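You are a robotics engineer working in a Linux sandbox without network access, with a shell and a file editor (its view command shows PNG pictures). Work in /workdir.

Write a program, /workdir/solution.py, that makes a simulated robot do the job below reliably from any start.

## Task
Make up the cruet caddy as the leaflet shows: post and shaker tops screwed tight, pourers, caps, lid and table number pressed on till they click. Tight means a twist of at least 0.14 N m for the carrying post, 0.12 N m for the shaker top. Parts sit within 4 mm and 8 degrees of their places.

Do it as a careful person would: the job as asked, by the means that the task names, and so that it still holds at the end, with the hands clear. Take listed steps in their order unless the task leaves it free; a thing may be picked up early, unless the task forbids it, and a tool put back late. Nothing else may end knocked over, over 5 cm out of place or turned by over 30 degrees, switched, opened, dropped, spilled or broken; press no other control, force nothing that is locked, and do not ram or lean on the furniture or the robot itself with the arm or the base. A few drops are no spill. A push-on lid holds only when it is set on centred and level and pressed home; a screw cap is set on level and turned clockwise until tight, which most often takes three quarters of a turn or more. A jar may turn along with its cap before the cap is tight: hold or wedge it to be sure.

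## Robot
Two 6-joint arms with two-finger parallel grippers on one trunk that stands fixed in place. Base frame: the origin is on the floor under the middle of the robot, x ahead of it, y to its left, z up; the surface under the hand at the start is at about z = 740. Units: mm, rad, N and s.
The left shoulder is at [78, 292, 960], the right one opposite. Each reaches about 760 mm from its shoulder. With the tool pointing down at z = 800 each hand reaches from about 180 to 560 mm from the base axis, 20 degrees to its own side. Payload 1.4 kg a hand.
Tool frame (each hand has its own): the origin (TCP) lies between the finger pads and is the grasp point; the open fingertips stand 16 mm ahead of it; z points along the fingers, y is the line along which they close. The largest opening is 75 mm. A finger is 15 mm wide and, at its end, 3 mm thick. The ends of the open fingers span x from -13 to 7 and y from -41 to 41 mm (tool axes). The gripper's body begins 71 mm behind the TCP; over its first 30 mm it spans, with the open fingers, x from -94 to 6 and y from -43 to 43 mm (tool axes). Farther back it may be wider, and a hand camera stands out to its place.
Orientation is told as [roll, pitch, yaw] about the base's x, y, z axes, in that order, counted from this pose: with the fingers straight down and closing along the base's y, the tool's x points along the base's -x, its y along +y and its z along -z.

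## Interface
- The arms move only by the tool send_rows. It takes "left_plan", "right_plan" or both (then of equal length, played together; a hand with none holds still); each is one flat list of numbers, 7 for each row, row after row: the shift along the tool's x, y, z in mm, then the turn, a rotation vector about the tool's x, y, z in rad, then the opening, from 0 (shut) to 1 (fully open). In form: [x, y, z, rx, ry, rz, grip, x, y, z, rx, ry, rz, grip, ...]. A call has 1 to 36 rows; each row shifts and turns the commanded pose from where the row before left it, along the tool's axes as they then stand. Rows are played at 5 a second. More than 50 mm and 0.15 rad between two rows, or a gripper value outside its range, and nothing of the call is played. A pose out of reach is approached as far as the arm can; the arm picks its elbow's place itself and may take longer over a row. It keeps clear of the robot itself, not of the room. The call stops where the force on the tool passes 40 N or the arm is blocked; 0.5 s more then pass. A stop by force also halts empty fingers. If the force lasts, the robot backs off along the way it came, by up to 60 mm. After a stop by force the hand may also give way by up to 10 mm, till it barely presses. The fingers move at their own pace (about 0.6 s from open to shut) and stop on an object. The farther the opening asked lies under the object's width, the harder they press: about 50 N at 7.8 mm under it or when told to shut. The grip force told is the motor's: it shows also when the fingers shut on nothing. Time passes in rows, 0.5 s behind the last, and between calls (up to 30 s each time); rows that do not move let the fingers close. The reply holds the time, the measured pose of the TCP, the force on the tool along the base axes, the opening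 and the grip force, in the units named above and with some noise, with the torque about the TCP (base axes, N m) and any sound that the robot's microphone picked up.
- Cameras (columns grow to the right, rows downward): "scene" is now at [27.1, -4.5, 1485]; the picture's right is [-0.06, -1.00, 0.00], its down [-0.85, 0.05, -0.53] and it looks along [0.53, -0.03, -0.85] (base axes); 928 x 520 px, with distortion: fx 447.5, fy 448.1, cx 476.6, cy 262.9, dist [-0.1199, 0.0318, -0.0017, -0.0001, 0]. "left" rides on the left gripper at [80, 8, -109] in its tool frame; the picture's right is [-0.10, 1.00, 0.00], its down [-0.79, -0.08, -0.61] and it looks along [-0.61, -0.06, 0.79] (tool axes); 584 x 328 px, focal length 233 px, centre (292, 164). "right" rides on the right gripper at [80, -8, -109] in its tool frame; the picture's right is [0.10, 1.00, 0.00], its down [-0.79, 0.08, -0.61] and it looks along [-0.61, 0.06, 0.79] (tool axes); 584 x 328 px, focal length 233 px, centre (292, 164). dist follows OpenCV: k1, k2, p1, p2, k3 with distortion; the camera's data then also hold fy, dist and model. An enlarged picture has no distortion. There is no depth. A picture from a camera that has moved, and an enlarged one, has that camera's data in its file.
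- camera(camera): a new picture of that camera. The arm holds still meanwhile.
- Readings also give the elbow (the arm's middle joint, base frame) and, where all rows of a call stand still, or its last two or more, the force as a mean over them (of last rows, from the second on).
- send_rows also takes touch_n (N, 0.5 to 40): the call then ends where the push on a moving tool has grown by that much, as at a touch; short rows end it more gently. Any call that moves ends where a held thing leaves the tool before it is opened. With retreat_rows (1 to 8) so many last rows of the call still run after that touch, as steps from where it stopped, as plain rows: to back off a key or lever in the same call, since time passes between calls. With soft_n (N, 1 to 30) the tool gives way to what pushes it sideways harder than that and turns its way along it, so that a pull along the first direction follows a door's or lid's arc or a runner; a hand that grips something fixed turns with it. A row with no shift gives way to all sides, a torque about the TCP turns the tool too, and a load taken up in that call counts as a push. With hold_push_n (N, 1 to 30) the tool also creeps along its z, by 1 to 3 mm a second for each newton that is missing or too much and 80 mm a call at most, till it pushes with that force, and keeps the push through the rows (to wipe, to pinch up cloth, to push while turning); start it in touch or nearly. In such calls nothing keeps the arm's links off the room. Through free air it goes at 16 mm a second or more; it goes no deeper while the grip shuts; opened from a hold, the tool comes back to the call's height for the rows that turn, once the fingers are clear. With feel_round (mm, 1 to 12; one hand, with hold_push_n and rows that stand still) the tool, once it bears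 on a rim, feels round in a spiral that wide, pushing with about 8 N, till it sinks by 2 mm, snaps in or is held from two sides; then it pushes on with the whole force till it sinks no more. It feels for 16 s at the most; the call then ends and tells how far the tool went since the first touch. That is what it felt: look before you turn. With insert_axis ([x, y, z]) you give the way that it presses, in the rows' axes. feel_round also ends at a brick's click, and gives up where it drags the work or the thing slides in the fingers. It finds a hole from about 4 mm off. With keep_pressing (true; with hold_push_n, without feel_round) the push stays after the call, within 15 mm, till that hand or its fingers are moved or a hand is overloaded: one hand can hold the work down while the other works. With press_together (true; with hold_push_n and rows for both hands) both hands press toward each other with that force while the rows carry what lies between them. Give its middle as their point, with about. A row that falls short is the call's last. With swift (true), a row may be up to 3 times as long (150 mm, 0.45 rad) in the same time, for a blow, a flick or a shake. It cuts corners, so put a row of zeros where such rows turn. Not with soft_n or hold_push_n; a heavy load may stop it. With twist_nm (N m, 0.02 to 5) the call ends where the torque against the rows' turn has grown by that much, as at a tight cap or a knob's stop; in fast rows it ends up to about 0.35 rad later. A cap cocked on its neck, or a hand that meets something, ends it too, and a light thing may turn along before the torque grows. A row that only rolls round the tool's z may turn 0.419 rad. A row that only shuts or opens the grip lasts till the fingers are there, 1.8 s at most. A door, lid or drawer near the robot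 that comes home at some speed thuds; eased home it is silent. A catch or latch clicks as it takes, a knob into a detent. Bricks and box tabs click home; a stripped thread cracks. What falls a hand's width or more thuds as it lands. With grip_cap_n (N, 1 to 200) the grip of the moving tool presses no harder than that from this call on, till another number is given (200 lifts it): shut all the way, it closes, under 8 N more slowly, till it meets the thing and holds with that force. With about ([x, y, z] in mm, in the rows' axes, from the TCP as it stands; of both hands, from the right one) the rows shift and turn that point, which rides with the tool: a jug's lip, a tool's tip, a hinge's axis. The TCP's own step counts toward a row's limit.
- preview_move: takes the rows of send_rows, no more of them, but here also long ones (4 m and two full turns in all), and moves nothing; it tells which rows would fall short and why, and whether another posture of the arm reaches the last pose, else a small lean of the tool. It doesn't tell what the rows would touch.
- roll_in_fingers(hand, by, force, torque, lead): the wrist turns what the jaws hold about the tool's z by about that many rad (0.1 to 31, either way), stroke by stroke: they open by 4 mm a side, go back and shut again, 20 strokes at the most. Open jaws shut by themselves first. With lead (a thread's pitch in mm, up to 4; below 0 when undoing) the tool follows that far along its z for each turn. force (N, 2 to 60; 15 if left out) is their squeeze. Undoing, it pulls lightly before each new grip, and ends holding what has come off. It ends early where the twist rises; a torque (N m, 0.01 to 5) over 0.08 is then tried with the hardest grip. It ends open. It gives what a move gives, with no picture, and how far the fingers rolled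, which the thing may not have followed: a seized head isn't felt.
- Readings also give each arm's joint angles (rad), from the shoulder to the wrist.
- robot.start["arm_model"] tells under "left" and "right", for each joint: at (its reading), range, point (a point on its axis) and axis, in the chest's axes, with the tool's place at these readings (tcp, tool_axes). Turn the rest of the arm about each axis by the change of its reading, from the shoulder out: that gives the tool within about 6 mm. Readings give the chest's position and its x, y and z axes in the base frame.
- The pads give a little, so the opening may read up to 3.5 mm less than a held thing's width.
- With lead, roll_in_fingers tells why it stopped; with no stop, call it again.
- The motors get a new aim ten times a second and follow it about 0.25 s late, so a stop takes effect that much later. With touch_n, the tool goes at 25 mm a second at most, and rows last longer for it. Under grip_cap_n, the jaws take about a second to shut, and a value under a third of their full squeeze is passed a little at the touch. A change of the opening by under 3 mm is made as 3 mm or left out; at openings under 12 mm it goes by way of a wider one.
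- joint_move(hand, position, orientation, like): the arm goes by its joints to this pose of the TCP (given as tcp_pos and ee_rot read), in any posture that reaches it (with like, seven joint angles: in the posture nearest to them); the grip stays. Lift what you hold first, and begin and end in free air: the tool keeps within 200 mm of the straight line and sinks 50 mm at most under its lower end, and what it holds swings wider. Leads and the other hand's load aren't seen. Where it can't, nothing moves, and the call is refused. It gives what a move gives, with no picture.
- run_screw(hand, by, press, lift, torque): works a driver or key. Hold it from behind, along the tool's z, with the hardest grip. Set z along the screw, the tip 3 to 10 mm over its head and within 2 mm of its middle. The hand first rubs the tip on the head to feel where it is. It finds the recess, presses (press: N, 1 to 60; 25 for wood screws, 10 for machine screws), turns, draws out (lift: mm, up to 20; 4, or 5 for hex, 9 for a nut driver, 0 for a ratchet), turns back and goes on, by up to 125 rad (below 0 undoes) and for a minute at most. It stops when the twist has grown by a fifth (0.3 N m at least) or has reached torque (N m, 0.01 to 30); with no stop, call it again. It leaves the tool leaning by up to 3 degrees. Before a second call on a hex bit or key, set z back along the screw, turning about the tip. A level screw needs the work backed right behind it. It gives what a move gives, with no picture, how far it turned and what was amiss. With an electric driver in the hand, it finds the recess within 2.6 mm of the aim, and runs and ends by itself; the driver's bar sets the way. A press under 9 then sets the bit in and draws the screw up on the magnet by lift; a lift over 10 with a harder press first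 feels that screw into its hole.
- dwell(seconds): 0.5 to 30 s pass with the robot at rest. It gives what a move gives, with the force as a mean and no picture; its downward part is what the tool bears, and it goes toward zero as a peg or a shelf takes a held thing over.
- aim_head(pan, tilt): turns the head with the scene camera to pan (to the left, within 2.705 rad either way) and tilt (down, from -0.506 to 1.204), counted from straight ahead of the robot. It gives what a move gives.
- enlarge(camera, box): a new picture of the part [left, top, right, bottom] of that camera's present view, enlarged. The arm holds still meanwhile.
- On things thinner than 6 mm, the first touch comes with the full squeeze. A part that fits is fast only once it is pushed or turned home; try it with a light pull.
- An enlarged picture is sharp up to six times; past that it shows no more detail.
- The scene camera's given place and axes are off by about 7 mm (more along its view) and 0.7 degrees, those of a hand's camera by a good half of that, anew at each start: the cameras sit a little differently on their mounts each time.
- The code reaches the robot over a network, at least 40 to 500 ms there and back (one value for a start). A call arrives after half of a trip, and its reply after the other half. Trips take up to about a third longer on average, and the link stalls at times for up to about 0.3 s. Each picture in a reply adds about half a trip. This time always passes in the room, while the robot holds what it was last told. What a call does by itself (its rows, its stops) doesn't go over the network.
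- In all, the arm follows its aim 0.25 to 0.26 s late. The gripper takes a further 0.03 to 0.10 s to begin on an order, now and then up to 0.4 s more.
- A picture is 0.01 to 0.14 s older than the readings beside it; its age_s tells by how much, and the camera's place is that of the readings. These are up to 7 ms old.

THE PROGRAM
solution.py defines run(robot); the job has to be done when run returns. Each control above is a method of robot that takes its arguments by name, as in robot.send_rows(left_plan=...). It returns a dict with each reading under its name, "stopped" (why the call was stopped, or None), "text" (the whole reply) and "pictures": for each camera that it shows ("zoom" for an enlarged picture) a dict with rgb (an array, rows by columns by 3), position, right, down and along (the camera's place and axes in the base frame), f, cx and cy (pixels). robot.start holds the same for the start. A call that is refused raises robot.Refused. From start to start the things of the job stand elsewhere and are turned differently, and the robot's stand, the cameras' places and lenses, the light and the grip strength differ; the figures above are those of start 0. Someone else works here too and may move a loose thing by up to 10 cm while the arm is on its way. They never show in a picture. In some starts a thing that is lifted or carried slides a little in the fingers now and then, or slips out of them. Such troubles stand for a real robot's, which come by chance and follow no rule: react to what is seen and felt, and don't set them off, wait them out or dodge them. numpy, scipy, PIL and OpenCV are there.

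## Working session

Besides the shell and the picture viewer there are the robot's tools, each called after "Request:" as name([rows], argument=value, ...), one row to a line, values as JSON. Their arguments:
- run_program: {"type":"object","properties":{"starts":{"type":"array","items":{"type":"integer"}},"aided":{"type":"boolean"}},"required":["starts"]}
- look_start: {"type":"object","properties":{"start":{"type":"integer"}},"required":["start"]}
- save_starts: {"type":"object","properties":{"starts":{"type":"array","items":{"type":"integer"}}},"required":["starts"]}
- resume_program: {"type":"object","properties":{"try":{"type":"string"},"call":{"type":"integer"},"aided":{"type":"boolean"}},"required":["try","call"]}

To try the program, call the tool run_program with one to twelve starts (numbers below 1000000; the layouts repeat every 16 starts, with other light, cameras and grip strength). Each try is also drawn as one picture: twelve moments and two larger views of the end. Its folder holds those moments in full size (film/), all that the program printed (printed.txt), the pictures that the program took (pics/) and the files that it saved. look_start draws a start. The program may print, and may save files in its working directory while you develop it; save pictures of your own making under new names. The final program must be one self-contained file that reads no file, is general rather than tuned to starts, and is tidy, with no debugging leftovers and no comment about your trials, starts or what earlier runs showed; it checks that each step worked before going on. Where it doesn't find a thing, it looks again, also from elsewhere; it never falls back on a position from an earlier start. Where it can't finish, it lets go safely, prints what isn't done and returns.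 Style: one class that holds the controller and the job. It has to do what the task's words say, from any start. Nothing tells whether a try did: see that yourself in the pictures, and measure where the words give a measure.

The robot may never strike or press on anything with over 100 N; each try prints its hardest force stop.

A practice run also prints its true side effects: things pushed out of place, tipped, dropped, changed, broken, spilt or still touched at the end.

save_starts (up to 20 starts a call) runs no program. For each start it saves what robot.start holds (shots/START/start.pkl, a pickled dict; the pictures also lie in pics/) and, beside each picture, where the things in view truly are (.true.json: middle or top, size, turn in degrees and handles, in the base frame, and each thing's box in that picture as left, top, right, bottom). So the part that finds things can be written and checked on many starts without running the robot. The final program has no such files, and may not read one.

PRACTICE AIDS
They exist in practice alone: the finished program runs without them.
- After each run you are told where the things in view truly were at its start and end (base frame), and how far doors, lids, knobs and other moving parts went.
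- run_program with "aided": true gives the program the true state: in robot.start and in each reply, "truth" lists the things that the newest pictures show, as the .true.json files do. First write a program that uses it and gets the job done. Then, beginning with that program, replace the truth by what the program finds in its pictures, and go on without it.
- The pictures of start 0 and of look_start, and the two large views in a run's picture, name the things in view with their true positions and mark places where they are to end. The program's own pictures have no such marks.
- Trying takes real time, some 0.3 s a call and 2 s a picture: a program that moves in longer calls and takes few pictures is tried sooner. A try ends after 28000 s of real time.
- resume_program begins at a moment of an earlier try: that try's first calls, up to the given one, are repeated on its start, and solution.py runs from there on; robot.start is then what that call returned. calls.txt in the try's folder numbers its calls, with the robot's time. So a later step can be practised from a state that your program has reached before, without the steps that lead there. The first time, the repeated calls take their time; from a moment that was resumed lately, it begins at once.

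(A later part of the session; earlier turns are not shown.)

```bash
cd /workdir; cat src/a_head.py src/b_table.py src/d_arm.py
```

```text
"""Makes up the cruet caddy in the order of its leaflet, with two soft arms and three cameras."""
from itertools import product
from types import SimpleNamespace as Record

import cv2
import numpy as np
from scipy.ndimage import gaussian_filter1d, maximum_filter, minimum_filter
from scipy.sparse.csgraph import dijkstra
from scipy.spatial import ConvexHull
from scipy.spatial.transform import Rotation

# ---------------------------------------------------------------------------------------------
# Poses: 4 x 4 matrices, in mm and rad. Most functions also take stacks of them.
# ---------------------------------------------------------------------------------------------
TABLE = 740.0
X, Y, Z = np.eye(3)
DEG = np.pi / 180
DOWN = np.diag([-1.0, 1.0, -1.0, 1.0])


def unit(v):
    return v / np.maximum(np.linalg.norm(v, axis=-1, keepdims=True), 1e-9)


def shift(v):
    v = np.asarray(v, float)
    pose = np.broadcast_to(np.eye(4), v.shape[:-1] + (4, 4)).copy()
    pose[..., :3, 3] = v
    return pose


def turn(axis, angle=1.0):
    v = np.asarray(axis, float) * np.asarray(angle, float)[..., None]
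    pose = shift(np.zeros(v.shape))
    pose[..., :3, :3] = Rotation.from_rotvec(v.reshape(-1, 3)).as_matrix().reshape(v.shape + (3,))
    return pose


def inverse(pose):
    back = pose.copy()
    back[..., :3, :3] = np.swapaxes(pose[..., :3, :3], -1, -2)
    back[..., :3, 3] = -np.einsum("...ji,...j->...i", pose[..., :3, :3], pose[..., :3, 3])
    return back


def carry(pose, points):
    """Points of a pose's own frame, told in the outer frame."""
    points = np.asarray(points, float)
    moved = points @ np.swapaxes(pose[..., :3, :3], -1, -2)
    return moved + (pose[..., None, :3, 3] if points.ndim > 1 else pose[..., :3, 3])


def nudged(pose, step):
    """The pose shifted by step[:3] and turned about its own origin by step[3:], in outer axes."""
    moved = turn(step[..., 3:]) @ pose
    moved[..., :3, 3] = pose[..., :3, 3] + step[..., :3]
    return moved


def step_between(start, end):
    """The step for which nudged(start, step) is end."""
    spin = end[..., :3, :3] @ np.swapaxes(start[..., :3, :3], -1, -2)
    spin = Rotation.from_matrix(spin.reshape(-1, 3, 3)).as_rotvec().reshape(spin.shape[:-1])
    return np.concatenate([end[..., :3, 3] - start[..., :3, 3], spin], -1)


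def angle_between(a, b):
    return np.arccos(np.clip(np.sum(unit(a) * unit(b), -1), -1, 1))


def heading(v):
    return np.arctan2(v[..., 1], v[..., 0])


def wrapped(angle, period=2 * np.pi):
    return (angle + period / 2) % period - period / 2


def lever(start, end):
    """Maps a step of one pose to the step of another that is fixed to it."""
    matrix = np.eye(6)
    matrix[:3, 3:] = np.cross(np.eye(3), end[:3, 3] - start[:3, 3]).T
    return matrix


def in_axes(pose):
    """Maps a step told in a pose's own axes to the outer axes."""
    return np.kron(np.eye(2), pose[:3, :3])


def spread(shifts, turns, axes=np.eye(4)):
    """Covariance of a step, from its deviations in mm and degrees along the given axes."""
    sigma = np.concatenate([np.broadcast_to(shifts, 3), np.broadcast_to(turns, 3) * DEG])
    return in_axes(axes) @ np.diag(sigma ** 2) @ in_axes(axes).T


def changed(record, **fields):
    return Record(**{**vars(record), **fields})


BLOCK_TOP = 30.0
CRUET = [(0, 0), (22.5, 0), (24.2, 2.3), (24.2, 66), (22.4, 75.4), (18.4, 82), (14.5, 88.4), (11.8, 95),
         (11.4, 108.3), (12.3, 109.3), (12.3, 111.1), (11.4, 112.1), (8, 112.1), (8, 90), (0, 90)]
CRUET_STRIPES = (34.1, 36.1, 56.3, 58.3)
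SHAKER = [(0, 0), (16.5, 0), (18.05, 2.1), (18.05, 46), (17, 49.4), (13.6, 49.4), (13.6, 62.3), (11.4, 62.3),
          (11.4, 56), (0, 56)]
SHAKER_STRIPES = (24.2, 25.5, 42.7, 44)
SHAPES = {
    "block": box_shape((240, 164, BLOCK_TOP), "wood",
                       level_frame(-57.2, 61, BLOCK_TOP, 88, 24.6) + level_frame(57.6, 61, BLOCK_TOP, 92, 6),
                       rings=[(-75, 8, BLOCK_TOP, 25.6), (75, 8, BLOCK_TOP, 25.6), (-75, -54, BLOCK_TOP, 19.2),
                              (75, -54, BLOCK_TOP, 19.2), (0, -54, BLOCK_TOP, 17.2)]),
    "stand": box_shape((160, 80, 20), "white", level_frame(0, 0, 2, 160, 80),
                       rings=[(-50, 0, 20, 8.15), (0, 0, 20, 8.15), (55, 0, 20, 13.7)]),
    "holder": box_shape((100, 50, 20), "wood"),
    "leaflet": box_shape((424, 4, 300), "white", coloured=((-210, -2, 0), (210, 2, 30))),
    "menu": box_shape((89.4, 3.6, 124.8), "red", [((-44.7, y, 99.7), (44.7, y, 99.7)) for y in (-1.8, 1.8)],
                      ((-44.7, -1.8, 100), (44.7, 1.8, 124.8))),
    "napkins": rounded(box_shape((85, 22, 85), "white", [line for y in (-11, 11) for size in (73, 75) for line in carry(
        shift([0, y, 42.5]) @ turn(X, np.pi / 2), level_frame(0, 0, 0, size, size))])),
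    "oil": turned_shape(CRUET, (2, 10, 12), "green", (14, 10, 80), CRUET_STRIPES),
    "vinegar": turned_shape(CRUET, (2, 10, 12), "red", (14, 10, 80), CRUET_STRIPES),
    "salt": turned_shape(SHAKER, (2, 6, 7), "white", (11, 5, 50), SHAKER_STRIPES),
    "pepper": turned_shape(SHAKER, (2, 6, 7), "black", (11, 5, 50), SHAKER_STRIPES),
    "pot": turned_shape([(0, 0), (14.5, 0), (16, 2.6), (16, 45), (13, 45), (13, 54), (10.9, 54), (10, 54), (10, 68),
                         (0, 68)], (2, 3, 5), "yellow", (10, 5, 38), (21.8, 23, 38.5, 39.8)),
    "lid": turned_shape([(0, 0), (16, 0), (16, 25.6), (15.1, 25.6), (15.1, 29), (8, 30.5), (0, 31)], (1, 2, 4),
                        "blue", (10, 5, 27)),
    "top": turned_shape([(0, 0), (17.45, 0), (17.45, 12.2), (15.95, 15.9), (8, 17.8), (1, 18.3), (0, 18.3)],
                        (1, 2, 3, 5), "steel", (8, 14, 17)),
    "number": turned_shape([(0, 0), (16.1, 0), (16.1, 21.6), (13, 24.6), (0, 24.6)], (1, 2, 3), "white", (9, 15, 24)),
    "post": turned_shape([(0, 0), (12.5, 0), (12.5, 13), (6, 13.5), (6, 101), (7, 101), (13.95, 108), (13.95, 133),
                          (10.4, 137.7), (3.5, 137.7), (3.5, 148), (0, 148)], (1, 2, 6, 7, 10), "wood", (8, 112, 134)),
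    "pourer": turned_shape([(0, 0), (6.5, 0), (7.5, 1), (7.5, 10.5), (11.5, 10.5), (11.5, 20.2), (10.2, 21.4),
                            (4.4, 21.4), (3.05, 31.2), (2.75, 50.5), (0, 50.5)], (2, 4, 5, 9), "wood", (4, 1, 9)),
    "cap": turned_shape([(0, 0), (3.3, 0), (6.55, 0), (7.15, 0.6), (7.15, 16), (4.9, 18), (0, 18)], (1, 3, 4, 5), "black",
                        (4, 3, 15), (10.9,)),
}

# Brightness, redness and blueness against the table, as logarithms of ratios, and their tolerances.
COLOURS = {
    "wood": ((-0.35, 0.21, -0.29), (0.35, 0.08, 0.1)), "green": ((-0.62, -0.4, -0.58), (0.35, 0.15, 0.2)),
    "red": ((-0.75, 0.87, 0.1), (0.45, 0.25, 0.13)), "white": ((0.25, -0.02, 0.07), (0.18, 0.06, 0.07)),
    "black": ((-1.03, 0, 0.1), (0.3, 0.08, 0.1)), "yellow": ((-0.45, 0.2, -1.1), (0.3, 0.1, 0.35)),
    "steel": ((-0.2, 0, 0.03), (0.2, 0.05, 0.06)), "blue": ((-0.5, -0.48, 0.71), (0.35, 0.2, 0.25)),
}

# Where a part may be gripped: at which height, how far behind the fingertips, and how little that is liked.
CRUET_GRIPS = (60, 14, 0), (50, 14, 0.5), (104.5, 8, 5)
SHAKER_GRIPS = (39, 10, 0), (34, 10, 0.5)
GRIPS = {
    "oil": CRUET_GRIPS, "vinegar": CRUET_GRIPS, "salt": SHAKER_GRIPS, "pepper": SHAKER_GRIPS,
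    "pot": ((37, 10, 0), (33, 10, 0.5)), "lid": ((18, 10, 0), (22, 10, 0.5)), "top": ((12.5, 7, 0),),
    "number": ((13, 9, 0), (16, 9, 0.5)), "post": ((123, 13, 0),), "pourer": ((16, 7, 0), (41, 7, 3)),
    "cap": ((10, 7, 0), (5, 7, 2), (14, 7, 2)), "menu": ((108, 14, 0), (90, 14, 0.5)), "napkins": ((70, 14, 0), (58, 14, 0.5)),
}
# The ways to rest on the table, as quarter turns from upright, and those in which a part is set down, if not just standing.
STANDING, LYING, INVERTED = range(3)
RESTS = {"menu": (), "post": (), "pourer": (LYING,), "cap": (STANDING, LYING)}

# The leaflet's steps, and for each part: what it sits on, where, and how deep it goes in. The heights
# of the screwed parts are those before screwing.
STEPS = (("post",), ("number",), ("menu", "napkins"), ("oil", "vinegar"), ("pourer 1", "pourer 2"), ("cap 1", "cap 2"),
         ("salt", "pot", "pepper"), ("top 1", "top 2"), ("lid",))
SEATS = {
    "post": ("block", (0, 8, 34), 8), "number": ("post", (0, 0, 136.6), 11.4),
    "menu": ("block", (57.6, 61, 12), 18), "napkins": ("block", (-57.0, 61, 12), 18),
    "oil": ("block", (-75, 8, 12), 18), "vinegar": ("block", (75, 8, 12), 18),
    "pourer 1": ("oil", (0, 0, 100.5), 11.5), "pourer 2": ("vinegar", (0, 0, 100.5), 11.5),
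    "cap 1": ("pourer 1", (0, 0, 40), 10.5), "cap 2": ("pourer 2", (0, 0, 40), 10.5),
    "salt": ("block", (-75, -54, 12), 18), "pot": ("block", (0, -54, 12), 18), "pepper": ("block", (75, -54, 12), 18),
    "top 1": ("salt", (0, 0, 56), 6.3), "top 2": ("pepper", (0, 0, 56), 6.3), "lid": ("pot", (0, 0, 45), 23),
}
# Screwed parts: the thread's pitch and length.
THREADS = {"post": (1.0, 4.0), "top": (3.0, 6.0)}
# Pressed parts: the push that the grip can give them, and the height and opening for a push with the fingertips.
PRESSES = {"number": (20, 24.6, 0), "pourer": (8, 21.4, 13), "cap": (8, 18, 0), "lid": (20, 31, 0)}
# What stands at a fixed place on another thing at first.
PARTNERS = {"post": ("stand", (55, 0, 4)), "holder": ("menu", (0, 0, -4))}
# Where a part is tried till it goes in: along the way in which its place is most in doubt, and across it.
PECKS = ((0, 0), (0, 0), (1.5, 0), (-1.5, 0), (0, 1.3), (0, -1.3), (1.8, 1.4), (-1.8, -1.4), (1.8, -1.4), (-1.8, 1.4),
         (3.2, 0), (-3.2, 0))


# ---------------------------------------------------------------------------------------------
# The arms: joint angles, how the true hand strays from its readings, and what it would touch.
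# ---------------------------------------------------------------------------------------------
SIDES = {"left": 1, "right": -1}
OTHER = {"left": "right", "right": "left"}
FULL_STRETCH = 514.0
LOWEST = np.array([-2.58, -1.3, 0.0, -1.53, 0.04, -2.05])
HIGHEST = np.array([2.58, 2.05, 3.05, 1.53, 3.10, 2.05])
KNUCKLE = np.array([-44, 0, -166.3])
HAND_CORNERS = np.array([(x, y, -76, 47) for x in (-81, -7) for y in (-33, 33)]
                        + [(0, -35, 8, 34), (0, 35, 8, 34), (85, 0, -122, 41), (*KNUCKLE, 59)])
FINGERTIP = 16.0
PINCH = 8 * Z
FULLY_OPEN = 75.0
COMPLIANCE = 1e-3 / np.array([88, 250, 250, 10.6, 10.5, 10])
FLEX = 0.5
FRICTION = np.array([0.07, 0.19, 0.21, 0.35, 0.26, 0.35]) * DEG
ROW_WEIGHTS = np.array([1, 1, 1, 150, 150, 150.0])


def arm_base(side):
    return np.array([60.0, 300.0 * side, 960.0])


def parked_tool(side):
    return shift(arm_base(side)) @ turn(Z, 75 * DEG * side) @ shift([270, 0, 40]) @ DOWN


def read_tool(reply, hand):
    pose = shift(reply[hand + "_tcp_pos"])
    pose[:3, :3] = Rotation.from_euler("xyz", reply[hand + "_ee_rot"]).as_matrix()
    return pose @ DOWN


def posture(side, tool):
    """Joint angles, axes and pivots for tool poses."""
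    tool_x, tool_z = tool[..., :3, 0], tool[..., :3, 2]
    knuckle = carry(tool, KNUCKLE)
    radial = unit((knuckle - arm_base(side)) * [1, 1, 0])
    across = np.cross(Z, radial)
    swing = np.arcsin(np.clip(np.sum(tool_z * across, -1), -1, 1))
    pitch = np.arctan2(np.sum(tool_z * radial, -1), -tool_z[..., 2])[..., None]
    hinge = np.cos(pitch) * radial + np.sin(pitch) * Z
    roll = np.arctan2(np.sum(np.cross(hinge, tool_x) * tool_z, -1), -np.sum(hinge * tool_x, -1))
    wrist = knuckle - 74 * (np.sin(pitch) * radial - np.cos(pitch) * Z)
    shoulder = arm_base(side) + 20 * radial
    out, up = np.sum((wrist - shoulder) * radial, -1), wrist[..., 2] - shoulder[..., 2]
    upper, fore = 264.0, np.hypot(245, 60)
    bend = np.arccos(np.clip((out ** 2 + up ** 2 - upper ** 2 - fore ** 2) / (2 * upper * fore), -1, 1))
    lean = np.arctan2(out, up) - np.arctan2(fore * np.sin(bend), upper + fore * np.cos(bend))
    bend = bend + np.arctan2(60, 245)
    elbow = shoulder + upper * (np.sin(lean)[..., None] * radial + np.cos(lean)[..., None] * Z)
    angles = np.stack([-heading(radial), lean, bend, np.pi - pitch[..., 0] - lean - bend, np.pi / 2 + swing, roll], -1)
    return Record(angles=angles, stretch=np.hypot(out, up),
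                  axes=np.stack([Z + 0 * across, across, across, across, hinge, tool_z], -2),
                  pivots=np.stack([shoulder - 20 * radial, shoulder, elbow, wrist, knuckle, knuckle], -2))


def bent(side, tools, changes):
    """The tool poses after turns about the joints' axes."""
    arm = posture(side, tools)
    for joint in reversed(range(6)):
        pivots = arm.pivots[..., joint, :]
        tools = shift(pivots) @ turn(arm.axes[..., joint, :], changes[..., joint]) @ shift(-pivots) @ tools
    return tools


def leads_for_push(side, tools, point, force):
    """How far each soft joint must aim ahead for a point of the tool to push with a force."""
    arm = posture(side, tools)
    return COMPLIANCE * (np.cross(arm.axes, carry(tools, point)[..., None, :] - arm.pivots) @ force)


def signed_distance(offsets):
    """Distance to a box or a cylinder, from how far a point lies beyond each pair of its faces."""
    return np.linalg.norm(np.maximum(offsets, 0), axis=-1) + np.minimum(offsets.max(-1), 0)


def leeway(side, readings):
    """How far the joints are from their limits, or at 100 mm a rad, the hand from full reach and from the body."""
    arm = posture(side, readings)
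    x, y, z = np.moveaxis(carry(readings, HAND_CORNERS[:, :3]), -1, 0)
    trunk = signed_distance(np.stack([x - 150, np.abs(y) - 430, z - 870], -1))
    base = signed_distance(np.stack([np.hypot(x - 60, y - 300 * side) - 60, z - 1040], -1))
    gap = np.minimum((np.minimum(trunk, base) - HAND_CORNERS[:, 3]).min(-1), FULL_STRETCH - arm.stretch)
    return np.minimum(np.minimum(arm.angles - LOWEST, HIGHEST - arm.angles).min(-1), gap / 100)


def overstretch(side, readings):
    """How many mm the hand may stray because the elbow is nearly straight."""
    return np.maximum(posture(side, readings).stretch - 497, 0) ** 2 / 40


def awkwardness(side, readings):
    """How little a posture is liked: near a limit, with the wrist swung aside, or overstretched."""
    sway = posture(side, readings).angles[..., 4] - np.pi / 2
    return 0.4 / np.clip(leeway(side, readings) + 0.03, 0.03, 0.4) - 1 + 0.5 * sway ** 2 + 3 * overstretch(side, readings)


def within_reach(side, aims):
    """The aims, each drawn back toward the shoulder where it would straighten the elbow."""
    arm = posture(side, aims)
    line = unit(arm.pivots[..., 3, :] - arm.pivots[..., 1, :])
    return shift(line * np.minimum(FULL_STRETCH - arm.stretch, 0)[..., None]) @ aims


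STRAY_SIZES = np.r_[[2.5 * DEG] * 6, [12] * 3, [0.9 * DEG] * 3, [1.5] * 3, [0.4 * DEG] * 3, [0.8 * DEG] * 3]


def stray_slopes(side, tool):
    """The tool's step for each of an arm's errors: joint zeros, the base's pose, the tool's, and sag."""
    arm = posture(side, tool)
    tip = tool[..., None, :3, 3]
    joints = np.concatenate([np.cross(arm.axes, tip - arm.pivots), arm.axes], -1)
    own, outer = np.swapaxes(tool[..., :3, :3], -1, -2), np.broadcast_to(np.eye(3), tool.shape[:-2] + (3, 3))
    base_turns = np.concatenate([np.cross(outer, tip - arm_base(side)), outer], -1)
    load = np.cross(arm.axes, tip - 100 * own[..., 2:, :] - 44 * own[..., :1, :] - arm.pivots)[..., 2:] / 200
    rows = [joints, np.concatenate([outer, 0 * outer], -1), base_turns, np.concatenate([own, 0 * own], -1),
            np.concatenate([0 * own, own], -1), (joints * load)[..., 2:5, :]]
    return np.swapaxes(np.concatenate(rows, -2), -1, -2)


def finger_section(z):
    """A finger's far edge, inner face and outer face at z, in the tool's frame with the jaws shut."""
    return (np.interp(z, (-57, -50, -35, 16), (-94, -82, -54, -5.5)), np.interp(z, (-55, 10), (3.5, 0)),
            np.interp(z, (-52, -12, 16), (25.5, 7.9, 3.2)))


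def finger_balls():
    balls = []
    for z in (14.7, 11.5, 8, 3, -3, -10, -18, -27, -37, -48, -58):
        far, inner, outer = finger_section(z)
        radius = (outer - inner) / 2
        count = int(np.ceil((6.5 - far) / max(2 * radius, 5)))
        balls += [(x, inner + radius, z, radius) for x in np.linspace(far + radius, 6.5 - radius, count)]
    return np.array(balls)


FINGER_EDGES = [((5.55, 3.28, 14.5), (5.7, 7.75, -11.24)), ((5.7, 7.75, -11.24), (5.97, 14.45, -28)),
                ((5, 0, 15.87), (-5.34, 0, 15.87)), ((-5.34, 0, 15.87), (-19.8, 0.07, 0)),
                ((5.6, 0.2, 15.7), (5.8, 2.4, 15.7))]
FINGER_BALLS = finger_balls()
BODY_BALLS = np.array(
    [(x, y, -76, 14) for x in np.linspace(-81, -7, 4) for y in np.linspace(-33, 33, 4)]
    + [(-44, 0, z, 32) for z in (-105, -135, -165)] + [(-79, 0, -102, 19)]
    + [(x, 0, -124, 8) for x in range(-5, 70, 14)] + [(85, y, -122, 14) for y in (-8, 8)]
    + [(x, y, z, 4.5) for x, z in ((96.3, -123.5), (86, -113), (84, -132)) for y in (-17.5, 0, 17.5)], float)
HAND_BALLS = np.concatenate([FINGER_BALLS, FINGER_BALLS * [1, -1, 1, 1], BODY_BALLS])
BALL_SIDES = np.repeat([1, -1, 0], [len(FINGER_BALLS), len(FINGER_BALLS), len(BODY_BALLS)])


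def hand_balls(tools, openings):
    """Centres of the hand's balls at each tool pose."""
    half_gaps = tools[:, :3, 1] * np.reshape(openings, (-1, 1)) / 2
    return carry(tools, HAND_BALLS[:, :3]) + BALL_SIDES[:, None] * half_gaps[:, None]


def hand_shape(opening):
    """The fingers and the palm, as they stand in the way of a view."""
    hulls = [[(x, way * (opening / 2 + y), z) for z in levels for far, *faces in [finger_section(z)]
              for x in (far + 0.3, 5.4) for y in faces] for way in (-1, 1) for levels in ((16, -12), (-12, -52, -70))]
    lines = [[(x, way * (opening / 2 + y), z) for x, y, z in line] for way in (-1, 1) for line in FINGER_EDGES]
    return changed(make_shape(hulls=hulls, lines=lines), middle=np.zeros(3))


def shape_balls(shape):
    """Balls that fill a shape."""
    balls = []
    for low, high in shape.boxes:
        radius = max((high - low).min() / 2, 3)
        steps = [np.linspace(a + min(radius, (b - a) / 2), b - min(radius, (b - a) / 2), int((b - a) / 18) + 1)
                 for a, b in zip(low, high)]
        balls += [(*point, radius) for point in np.stack(np.meshgrid(*steps), -1).reshape(-1, 3)]
    for r0, z0, r1, z1 in shape.cones[shape.cones[:, 3] > shape.cones[:, 1] + 3]:
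        radius = max(r0, r1)
        inset = min(radius, (z1 - z0) / 2)
        balls += [(0, 0, z, radius) for z in np.linspace(z0 + inset, z1 - inset, int((z1 - z0) / 12) + 1)]
    return np.array(balls)


def distance_to(shape, points):
    """Distance from points, given in the shape's frame, to the shape."""
    offsets = [np.abs(points - (low + high) / 2) - (high - low) / 2 for low, high in shape.boxes]
    radial = np.hypot(points[:, 0], points[:, 1])
    for r0, z0, r1, z1 in shape.cones[shape.cones[:, 3] > shape.cones[:, 1]]:
        offsets.append(np.stack([radial - max(r0, r1), np.abs(points[:, 2] - (z0 + z1) / 2) - (z1 - z0) / 2], -1))
    return np.min([signed_distance(offset) for offset in offsets], 0)


def gap_to(things, centres, radii, enough=40.0):
    """For each set of balls, its gap to the nearest of the things, up to enough."""
    gaps = np.full(centres.shape[:-1], enough)
    radii = np.broadcast_to(radii, gaps.shape)
    low, high = centres.min(-2) - radii.max() - enough, centres.max(-2) + radii.max() + enough
    for thing in things:
        rim = carry(thing.pose, box_corners(thing.shape.rim.min(0), thing.shape.rim.max(0)))
        sets = np.flatnonzero(np.all((rim.max(0) > low) & (rim.min(0) < high), -1))
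        outside = np.maximum(rim.min(0) - centres[sets], centres[sets] - rim.max(0)).max(-1)
        rows, columns = np.nonzero(outside < radii[sets] + enough)
        near = sets[rows], columns
        if len(rows):
            local = carry(inverse(thing.pose), centres[near])
            gaps[near] = np.minimum(gaps[near], distance_to(thing.shape, local) - radii[near])
    return gaps.min(-1)


def arm_balls(side, tools, openings):
    """Centres and radii of balls that fill the hand, the wrist and the forearm at each tool pose."""
    arm = posture(side, tools)
    elbow, wrist, knuckle = arm.pivots[:, 2], arm.pivots[:, 3], arm.pivots[:, 4]
    links = [knuckle + 45 * arm.axes[:, 4], knuckle - 30 * arm.axes[:, 4]]
    links += [wrist + (elbow - wrist) * share for share in (0, 0.25, 0.5, 0.75, 1)]
    return (np.concatenate([hand_balls(tools, openings), np.stack(links, 1)], 1),
            np.r_[HAND_BALLS[:, 3], 48, 35, 50, 55, 60, 60, 60])


def gaps_between(centres, radii, others, sizes):
    """For each set of balls, its gap to one other set."""
    return (np.linalg.norm(centres[:, :, None] - others, axis=-1) - radii[:, None] - sizes).min((1, 2))


def limb_balls(side, tool):
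    """Balls that cover an arm from the shoulder to the palm."""
    centres, radii = arm_balls(side, tool[None], 0.0)
    shoulder, elbow = posture(side, tool).pivots[1:3]
    upper = np.c_[np.linspace(shoulder, elbow, 6), np.full(6, 55)]
    return np.concatenate([np.c_[centres[0], radii + 2][2 * len(FINGER_BALLS):], upper])


def clearance(side, tools, openings, things):
    """The gap from an arm to the things and the table; the fingertips may come close to the table."""
    centres, radii = arm_balls(side, tools, openings)
    above_table = centres[..., 2] - radii - TABLE + np.where(radii < 4, 10, 0)
    return np.minimum(gap_to(things, centres, radii), above_table.min(-1))


def way_length(start, end):
    step = step_between(start, end)
    return np.linalg.norm(step[..., :3], axis=-1) + 150 * np.linalg.norm(step[..., 3:], axis=-1)


def straight(start, end):
    shares = np.linspace(0, 1, int(way_length(start, end) / 8) + 2)
    return nudged(start, np.outer(shares, step_between(start, end)))


def swing(side, start, end):
    """Tool poses from start to end that swing round the arm's base and turn the wrist's joints evenly."""
    ends = np.array([start, end])
    knuckles = carry(ends, KNUCKLE) - arm_base(side)
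    wrists = Rotation.from_matrix((turn(Z, -heading(knuckles)) @ ends @ DOWN)[:, :3, :3]).as_euler("YXZ")
    first, last = np.c_[heading(knuckles), np.hypot(*knuckles.T[:2]), knuckles[:, 2], wrists]
    count = int(np.abs(last - first) @ (500, 1, 1, 200, 200, 100) / 14) + 2
    azimuth, radius, height, pitch, sway, roll = np.linspace(first, last, count).T
    return (shift(arm_base(side)) @ turn(Z, azimuth) @ shift(np.c_[radius, 0 * radius, height])
            @ turn(Y, pitch) @ turn(X, sway) @ turn(Z, roll) @ DOWN @ shift(-KNUCKLE))


def levelled(poses):
    """The poses, each turned the shortest way till its z points up."""
    axes = poses[..., :3, 2]
    return nudged(poses, np.concatenate([0 * axes, unit(np.cross(axes, Z)) * angle_between(axes, Z)[..., None]], -1))


def paced(side, poses, pace):
    """Poses one row apart along a way, at pace mm a row, with a gentle start and end."""
    steps = step_between(poses[:-1], poses[1:])
    joints = np.abs(np.diff(posture(side, poses).angles, axis=0)).max(-1)
    times = np.r_[0, np.cumsum(1e-6 + np.max([np.linalg.norm(steps[:, :3], axis=1) / pace, joints / 0.15,
                                              np.linalg.norm(steps[:, 3:], axis=1) / np.minimum(0.14, pace / 120)], 0))]
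    count = int(np.ceil(times[-1])) + 3 * int(times[-1] > 1.5)
    speeds = np.minimum(np.minimum(np.arange(1, count + 1), np.arange(count, 0, -1)), 2.5)
    moments = np.cumsum(speeds) / speeds.sum() * times[-1]
    index = np.clip(np.searchsorted(times, moments) - 1, 0, len(steps) - 1)
    return nudged(poses[index], steps[index] * ((moments - times[index]) / np.diff(times)[index])[:, None])
```

```bash
cd /workdir; cat src/e_grasp.py src/f_belief.py
```

```text
# ---------------------------------------------------------------------------------------------
# Grasps: tool poses in a part's own frame, each with a cost that says how little it is liked.
# ---------------------------------------------------------------------------------------------
SPINS = turn(Z, np.arange(36) * 10 * DEG)
NO_SPIN = np.eye(4)[None]


def is_turned(thing):
    return len(thing.shape.cones) > 0


def is_upright(thing):
    return thing.pose[2, 2] > 0.8


def way_of(pose):
    """The way to rest that a pose is nearest to."""
    return STANDING if pose[2, 2] > 0.8 else LYING if pose[2, 2] > -0.8 else INVERTED


def leaning_tool(tilt):
    """The tool pointing down, then leant so that it points along x and its camera sinks."""
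    return turn(Y, -tilt) @ DOWN


def girth(shape, grasps):
    """How wide a part is between the pads."""
    if not len(shape.cones):
        return np.full(grasps.shape[:-2], np.ptp(shape.rim[:, 1]))
    r0, z0, r1, z1 = shape.cones.T
    heights = np.clip(carry(grasps, PINCH)[..., 2:], 0, shape.height)
    near = (np.maximum(z0, z1) > heights - 3) & (np.minimum(z0, z1) < heights + 3)
    return 2 * np.where(near, np.maximum(r0, r1), 0).max(-1)


def sound_grasps(kind, grasps, costs):
    """Those of the grasps, with their costs, in which only the pads touch the part."""
    grasps, part = np.array(grasps), Record(pose=np.eye(4), shape=SHAPES[kind])
    sound = gap_to([part], hand_balls(grasps, girth(part.shape, grasps)), HAND_BALLS[:, 3]) > -2.5
    return grasps[sound], np.array(costs)[sound]


def standing_grasps(kind):
    grasps, costs = [], []
    for (height, depth, cost), tilt in product(GRIPS[kind], (0, 10, 20, 30, 40, 48, 54, 60, 68, 76, -15, -30)):
        if height > np.hypot(depth, 6.5):
            grasps.append(shift(height * Z) @ leaning_tool(tilt * DEG) @ shift((depth - FINGERTIP) * Z))
            costs.append((tilt / 35) ** 2 + cost)
    return sound_grasps(kind, grasps, costs)


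def pressing_poses(height):
    """Tool poses with the fingertips' lowest edge at a height on a part's axis, that edge's middle, and their costs."""
    tilts = np.array([0, 10, 20, 30, 38, 46, 54, -10, -20]) * DEG
    edges = np.outer(6 * np.sign(tilts), X) + FINGERTIP * Z
    return shift(height * Z) @ leaning_tool(tilts) @ shift(-edges), edges, (tilts / 0.4) ** 2


def flat_grasps(kind):
    grasps, costs = [], []
    for (height, depth, cost), tilt, along in product(GRIPS[kind], (0, 15, 30, 45, 60, 75, 88, -15, -30, -45, -60),
                                                      (0, -15, -33, 15, 33)):
        if along * tilt <= 0 and (cost == 0 or abs(along) == 33 or tilt == 0):
            grip = shift([along, 0, height]) @ leaning_tool(tilt * DEG) @ shift((depth - FINGERTIP) * Z)
            grasps += [grip, turn(Z, np.pi) @ grip]
            costs += [(tilt / 45) ** 2 + (along / 28) ** 2 + cost] * 2
    return sound_grasps(kind, grasps, costs)


def lying_grasps(thing):
    """Grasps from above, with the fingertips just off the table and short of the part's underside."""
    radius = thing.shape.rim[:, 0].max()
    rise = min(radius - 1.5 - 2 * (radius > 10), 10)
    tilts = np.array([0, 10, 20, 30, 40, 46, 50, 53, -10, -20, -28, -34]) * DEG
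    grasps, costs = [], []
    for (height, _, cost), tilt, end in product(GRIPS[thing.kind], tilts, (0, np.pi)):
        down = np.array([np.sin(tilt), 0, np.cos(tilt)])
        corner = np.array([6.25 * np.clip(tilt / 0.5, -1, 1), 0, FINGERTIP])
        pinch = corner - (rise - (6.25 * abs(down[0]) - corner[0] * down[0])) * down
        facing = shift(carry(thing.pose, height * Z)) @ turn(Z, heading(thing.pose[:3, 2]) + end)
        grasps.append(inverse(thing.pose) @ facing @ leaning_tool(tilt) @ shift(-pinch))
        costs.append((tilt / 0.7) ** 2 + cost)
    return sound_grasps(thing.kind, grasps, costs)


def shoving_tools(side, spot):
    """Tool poses in many attitudes, with the shut fingertips' lowest point at a spot, and their costs."""
    sways, tilts, rolls = np.array(list(product((-24, -12, 0, 12, 24), (0, 20, 35, 45, 52, 58, 63, 68), range(-108, 109, 27)))).T * DEG
    tools = turn(Z, heading(spot - arm_base(side)) + sways) @ leaning_tool(tilts) @ turn(Z, rolls) @ shift(-13 * Z)
    lowest = (hand_balls(tools, 0.0)[..., 2] - HAND_BALLS[:, 3])[:, HAND_BALLS[:, 2] > 0].min(1)
    return shift(spot - np.outer(lowest, Z)) @ tools, (tilts / 0.7) ** 2


def thickest(thing):
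    """The middles of the balls that fill a thing's thickest piece, and their radius."""
    balls = shape_balls(thing.shape)
    return carry(thing.pose, balls[balls[:, 3] == balls[:, 3].max(), :3]), balls[:, 3].max()


def first_touch(tools, thing, way):
    """How far the shut hand goes along a way till it meets a thing's thickest piece, and how squarely (0 to 1)."""
    centres, radius = thickest(thing)
    offsets = (centres[:, None] - hand_balls(tools, 0.0)[:, None]).reshape(len(tools), -1, 3)
    sums, along = np.tile(HAND_BALLS[:, 3] + radius, len(centres)), offsets @ way
    depths = np.sqrt(np.maximum(sums ** 2 + along ** 2 - np.sum(offsets ** 2, -1), 0)) * (along > 0)
    runs = np.where(depths > 0, along - depths, 99)
    return runs.min(1), (depths / sums)[np.arange(len(tools)), runs.argmin(1)]


def grasp_choices(thing):
    """A resting thing's grasps and their costs; for each, the poses from which closing leads to it, and theirs.

    A standing turned part is the same from all sides. Other things turn a little to meet the pads.
    """
    if is_turned(thing) and way_of(thing.pose) != LYING:
        grasps, costs = standing_grasps(thing.kind)
        grasps = grasps if is_upright(thing) else end_for_end(thing.shape) @ grasps
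        return grasps, costs, SPINS[None] @ grasps[:, None], np.zeros((len(grasps), len(SPINS)))
    if is_turned(thing):
        grasps, costs = lying_grasps(thing)
        skews, middles = np.array([0, 12, -12, 22, -22, 32, -32, 42, -42]) * DEG, shift(carry(grasps, PINCH) * Z)[:, None]
        picks = middles @ turn(thing.pose[2, :3], skews) @ inverse(middles) @ grasps[:, None]
        return grasps, costs, picks, np.tile((skews / 0.22) ** 2, (len(grasps), 1))
    grasps, costs = flat_grasps(thing.kind)
    skews = np.array([0, 7, -7, 13, -13, 20, -20]) * DEG
    picks = grasps[:, None] @ shift(PINCH) @ turn(X, skews) @ shift(-PINCH)
    leans = np.outer(np.hypot(grasps[:, 0, 0], grasps[:, 1, 0]), skews)
    return grasps, costs, picks, np.where(np.abs(leans) < 14 * DEG, (leans / 0.1) ** 2 + (skews / 0.22) ** 2, np.inf)


KINDS = {name: name.split()[0] for name in (
    "block", "oil", "vinegar", "pot", "pepper", "lid", "menu", "holder", "leaflet", "stand", "post", "salt", "napkins",
    "number", "pourer 1", "pourer 2", "top 1", "top 2", "cap 1", "cap 2")}
LOCAL_STRAY = spread(1.0, 0.25)
MOUNT_DOUBT = spread(3.6, 0.35)
BLOCK_SLIDE = spread([1, 1, 0], [0, 0, 0.4])


class Setback(Exception):
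    """A step did not work; the text says how."""


class CruetCaddy:
    """The controller and the job.

    One Kalman filter holds the errors of the scene camera, of both arms with their cameras, and of
    every thing's pose. Each outline that is found in a picture corrects all of them together.
    """

    def __init__(self, robot):
        self.robot, self.things, self.handled = robot, {}, set()
        self.hand, self.clicked, self.span, self.floor = "left", False, (0.0, 0.0), TABLE
        self.target, self.shunned = None, []
        self.seats = {name: Record(base=base, place=np.array(place, float), entry=entry, turned=0.0, tight=False, done=False)
                      for name, (base, place, entry) in SEATS.items()}
        self.random = np.random.default_rng(0)
        sizes = {"scene": 6, **dict.fromkeys(KINDS, 6)}
        for hand in SIDES:
            sizes.update({hand: len(STRAY_SIZES), hand + " local": 6, hand + " mount": 6})
        ends = np.cumsum(list(sizes.values()))
        self.slots = {name: slice(end - size, end) for (name, size), end in zip(sizes.items(), ends)}
        self.doubt = np.zeros((ends[-1], ends[-1]))
        self.scene_error, self.corrected = np.zeros(6), np.zeros(ends[-1])
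        self.loosen("scene", spread(6, 0.6))
        self.cameras = {camera: plain_view(camera, picture) for camera, picture in robot.start["pictures"].items()}
        self.arms = {}
        for hand, side in SIDES.items():
            reading = read_tool(robot.start, hand)
            self.arms[hand] = Record(side=side, reading=reading, aim=reading, held=None, opening=FULLY_OPEN,
                                     width=robot.start[hand + "_width"], given_mount=inverse(reading) @ self.cameras[hand].given)
            self.unlearn(hand)

    # ---- The filter ---------------------------------------------------------------------------

    def own(self, name):
        """Picks one body's errors out of all."""
        return np.eye(len(self.doubt))[self.slots[name]]

    def loosen(self, name, noise):
        self.doubt[self.slots[name], self.slots[name]] += noise

    def redefine(self, name, slopes, noise):
        """A body's errors are from now on these slopes of all errors, and some noise of their own."""
        self.doubt[self.slots[name]] = slopes @ self.doubt
        self.doubt[:, self.slots[name]] = self.doubt @ slopes.T
        self.loosen(name, noise)

    def unlearn(self, hand):
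        """Drops what is known of an arm's errors."""
        arm = self.arms[hand]
        arm.stray, arm.local, arm.mount = np.zeros(len(STRAY_SIZES)), np.zeros(6), arm.given_mount
        for name, noise in (hand, np.diag(STRAY_SIZES ** 2)), (hand + " local", LOCAL_STRAY), (hand + " mount", MOUNT_DOUBT):
            self.redefine(name, 0 * self.own(name), noise)

    def stray(self, hand, readings):
        arm = self.arms[hand]
        return stray_slopes(arm.side, readings) @ arm.stray + arm.local

    def tool(self, hand):
        """Where the tool truly is."""
        return nudged(self.arms[hand].reading, self.stray(hand, self.arms[hand].reading))

    def reading_for(self, hand, tools, rounds=3):
        readings = tools
        for _ in range(rounds):
            readings = nudged(tools, -self.stray(hand, readings))
        return readings

    def tool_slopes(self, hand):
        arm = self.arms[hand]
        return stray_slopes(arm.side, arm.reading) @ self.own(hand) + self.own(hand + " local")

    def thing_slopes(self, thing):
        if thing.hand is None:
            return self.own(thing.name)
        tool = self.tool(thing.hand)
        slopes = lever(tool, thing.pose) @ self.tool_slopes(thing.hand)
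        return slopes + in_axes(tool) @ self.own(thing.name) if thing.name in KINDS else slopes

    def thing_pose(self, thing):
        thing = self.things.get(thing.name, thing)
        return thing.pose if thing.hand is None else self.tool(thing.hand) @ thing.in_hand

    def view_pose(self, view):
        if view.camera == "scene":
            return view.given @ nudged(np.eye(4), self.scene_error)
        return self.tool(view.camera) @ self.arms[view.camera].mount

    def view_slopes(self, view):
        if view.camera == "scene":
            return in_axes(view.given) @ self.own("scene")
        tool = self.tool(view.camera)
        return (lever(tool, view.pose) @ self.tool_slopes(view.camera)
                + in_axes(tool) @ self.own(view.camera + " mount"))

    def correct(self, change):
        self.corrected = self.corrected + change
        self.scene_error += change[self.slots["scene"]]
        for hand, arm in self.arms.items():
            arm.stray += change[self.slots[hand]]
            arm.local += change[self.slots[hand + " local"]]
            arm.mount = nudged(arm.mount, change[self.slots[hand + " mount"]])
        for name, thing in self.things.items():
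            if thing.hand is None:
                thing.pose = nudged(thing.pose, change[self.slots[name]])
            else:
                thing.in_hand = nudged(thing.in_hand, change[self.slots[name]])
                thing.pose = self.thing_pose(thing)

    def stack_on(self, base):
        """A thing and all that rests on it."""
        return [base] + [thing for other in self.things.values() if other.base == base.name
                         for thing in self.stack_on(other)]

    def jostle(self, base, noise):
        """A thing may have moved by this noise, with all that rests on it."""
        slopes = sum(self.own(thing.name).T @ lever(base.pose, thing.pose) for thing in self.stack_on(base))
        self.doubt += slopes @ noise @ slopes.T

    def put(self, name, pose, noise, base=None):
        """Notes a thing at rest, as sure as the noise and the named thing that it rests on."""
        thing = self.things.setdefault(name, Record(name=name, kind=KINDS[name], shape=SHAPES[KINDS[name]], lead=np.inf))
        thing.pose, thing.rest, thing.hand, thing.base = pose, pose, None, base
        slopes = lever(self.things[base].pose, pose) @ self.own(base) if base else 0 * self.own(name)
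        self.redefine(name, slopes, noise)
        return thing

    def fingers(self, hand):
        return Record(name=hand + " fingers", kind="fingers", shape=hand_shape(self.arms[hand].width),
                      pose=self.tool(hand), hand=hand, in_hand=np.eye(4))

    # ---- Looking ------------------------------------------------------------------------------

    def note_reading(self, hand, reading):
        arm = self.arms[hand]
        kept = np.exp(-max(way_length(arm.reading, reading) - 0.5, 0) / 300)
        strain = np.ptp(overstretch(arm.side, np.array([arm.reading, reading])))
        arm.reading, arm.local = reading, arm.local * kept
        if kept < 1:
            self.redefine(hand + " local", kept * self.own(hand + " local"), (1 - kept ** 2 + strain ** 2) * LOCAL_STRAY)
        if arm.held:
            arm.held.pose = self.thing_pose(arm.held)

    def call(self, control, **arguments):
        """Calls the robot and notes its readings."""
        reply = getattr(self.robot, control)(**arguments)
        for hand, arm in self.arms.items():
            if hand + "_tcp_pos" in reply:
                self.note_reading(hand, read_tool(reply, hand))
                arm.width = reply[hand + "_width"]
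        self.clicked |= "snap" in str(reply.get("heard"))
        return reply

    def whole_view(self, camera):
        """What a camera would take in now."""
        return changed(self.cameras[camera], pose=self.view_pose(self.cameras[camera]))

    def picture(self, camera, points=None, most=6.0):
        """A new view of a camera, enlarged round the points if any are given."""
        if points is None:
            picture = self.call("camera", camera=camera)["pictures"][camera]
        else:
            box = box_round(self.whole_view(camera), points, most)
            picture = self.call("enlarge", camera=camera, box=box)["pictures"]["zoom"]
        view = plain_view(camera, picture)
        if camera in SIDES:
            self.note_reading(camera, view.given @ inverse(self.arms[camera].given_mount))
        view.pose = self.view_pose(view)
        return view

    def overview(self, zoom, height):
        """The scene camera's view of the whole table and so many mm over its far side, enlarged."""
        whole = self.whole_view("scene")
        corners = np.array([(x, y, z) for x, z in ((170, TABLE), (840, TABLE + height)) for y in (-720, 720)], float)
        points = np.concatenate([corners, corners * [1, 0, 1]])
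        pixels, size = raw_pixels(whole, points), np.floor(whole.size / zoom)
        counts = np.ceil(1.06 * np.ptp(pixels, axis=0) / size).astype(int)
        lows = product(*[np.linspace(*ends) for ends in zip(pixels.min(0), pixels.max(0) - size, counts)])
        replies = [self.call("enlarge", camera="scene", box=np.floor([*low, *(low + size)]).tolist()) for low in lows]
        return pieced([plain_view("scene", reply["pictures"]["zoom"]) for reply in replies], whole, points, zoom)

    def blockers(self, view):
        """All that may stand in the way of a view."""
        limbs = [Record(name=hand + " arm", balls=limb_balls(SIDES[hand], self.tool(hand)))
                 for hand in SIDES if hand != view.camera]
        return [*self.things.values(), *(self.fingers(hand) for hand in SIDES), *limbs]

    def sight(self, view, thing):
        """Fits a thing in a view, within what the filter allows; nothing is noted yet."""
        view.pose = self.view_pose(view)
        thing = changed(thing, pose=self.thing_pose(thing))
        slopes = self.thing_slopes(thing) - lever(view.pose, thing.pose) @ self.view_slopes(view)
        floor = shape_doubt(view, thing)
        view.levels = {factor: changed(level, pose=view.pose) for factor, level in view.levels.items()}
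        thing = changed(thing, slopes=slopes, spread=slopes @ self.doubt @ slopes.T + floor, floor=floor)
        return find(view, thing, self.blockers(view))

    def accept(self, view, found):
        """Corrects the filter by a fit."""
        seen, applied = inverse(view.pose) @ found.pose, np.zeros(len(self.doubt))
        cross = self.doubt @ found.slopes.T
        damping = np.linalg.inv(np.eye(6) + found.information @ (found.slopes @ cross + found.floor))
        for _ in range(3):
            miss = step_between(self.thing_pose(found), self.view_pose(view) @ seen) + found.slopes @ applied
            change = cross @ damping @ (found.pull + found.information @ miss)
            self.correct(change - applied)
            applied = change
        self.doubt -= cross @ damping @ found.information @ cross.T
        self.doubt = (self.doubt + self.doubt.T) / 2
        view.pose = self.view_pose(view)

    def observe(self, view, thing):
        found = self.sight(view, thing)
        if found and found.support > 0.5 and found.surprise < 30:
            self.accept(view, found)
```

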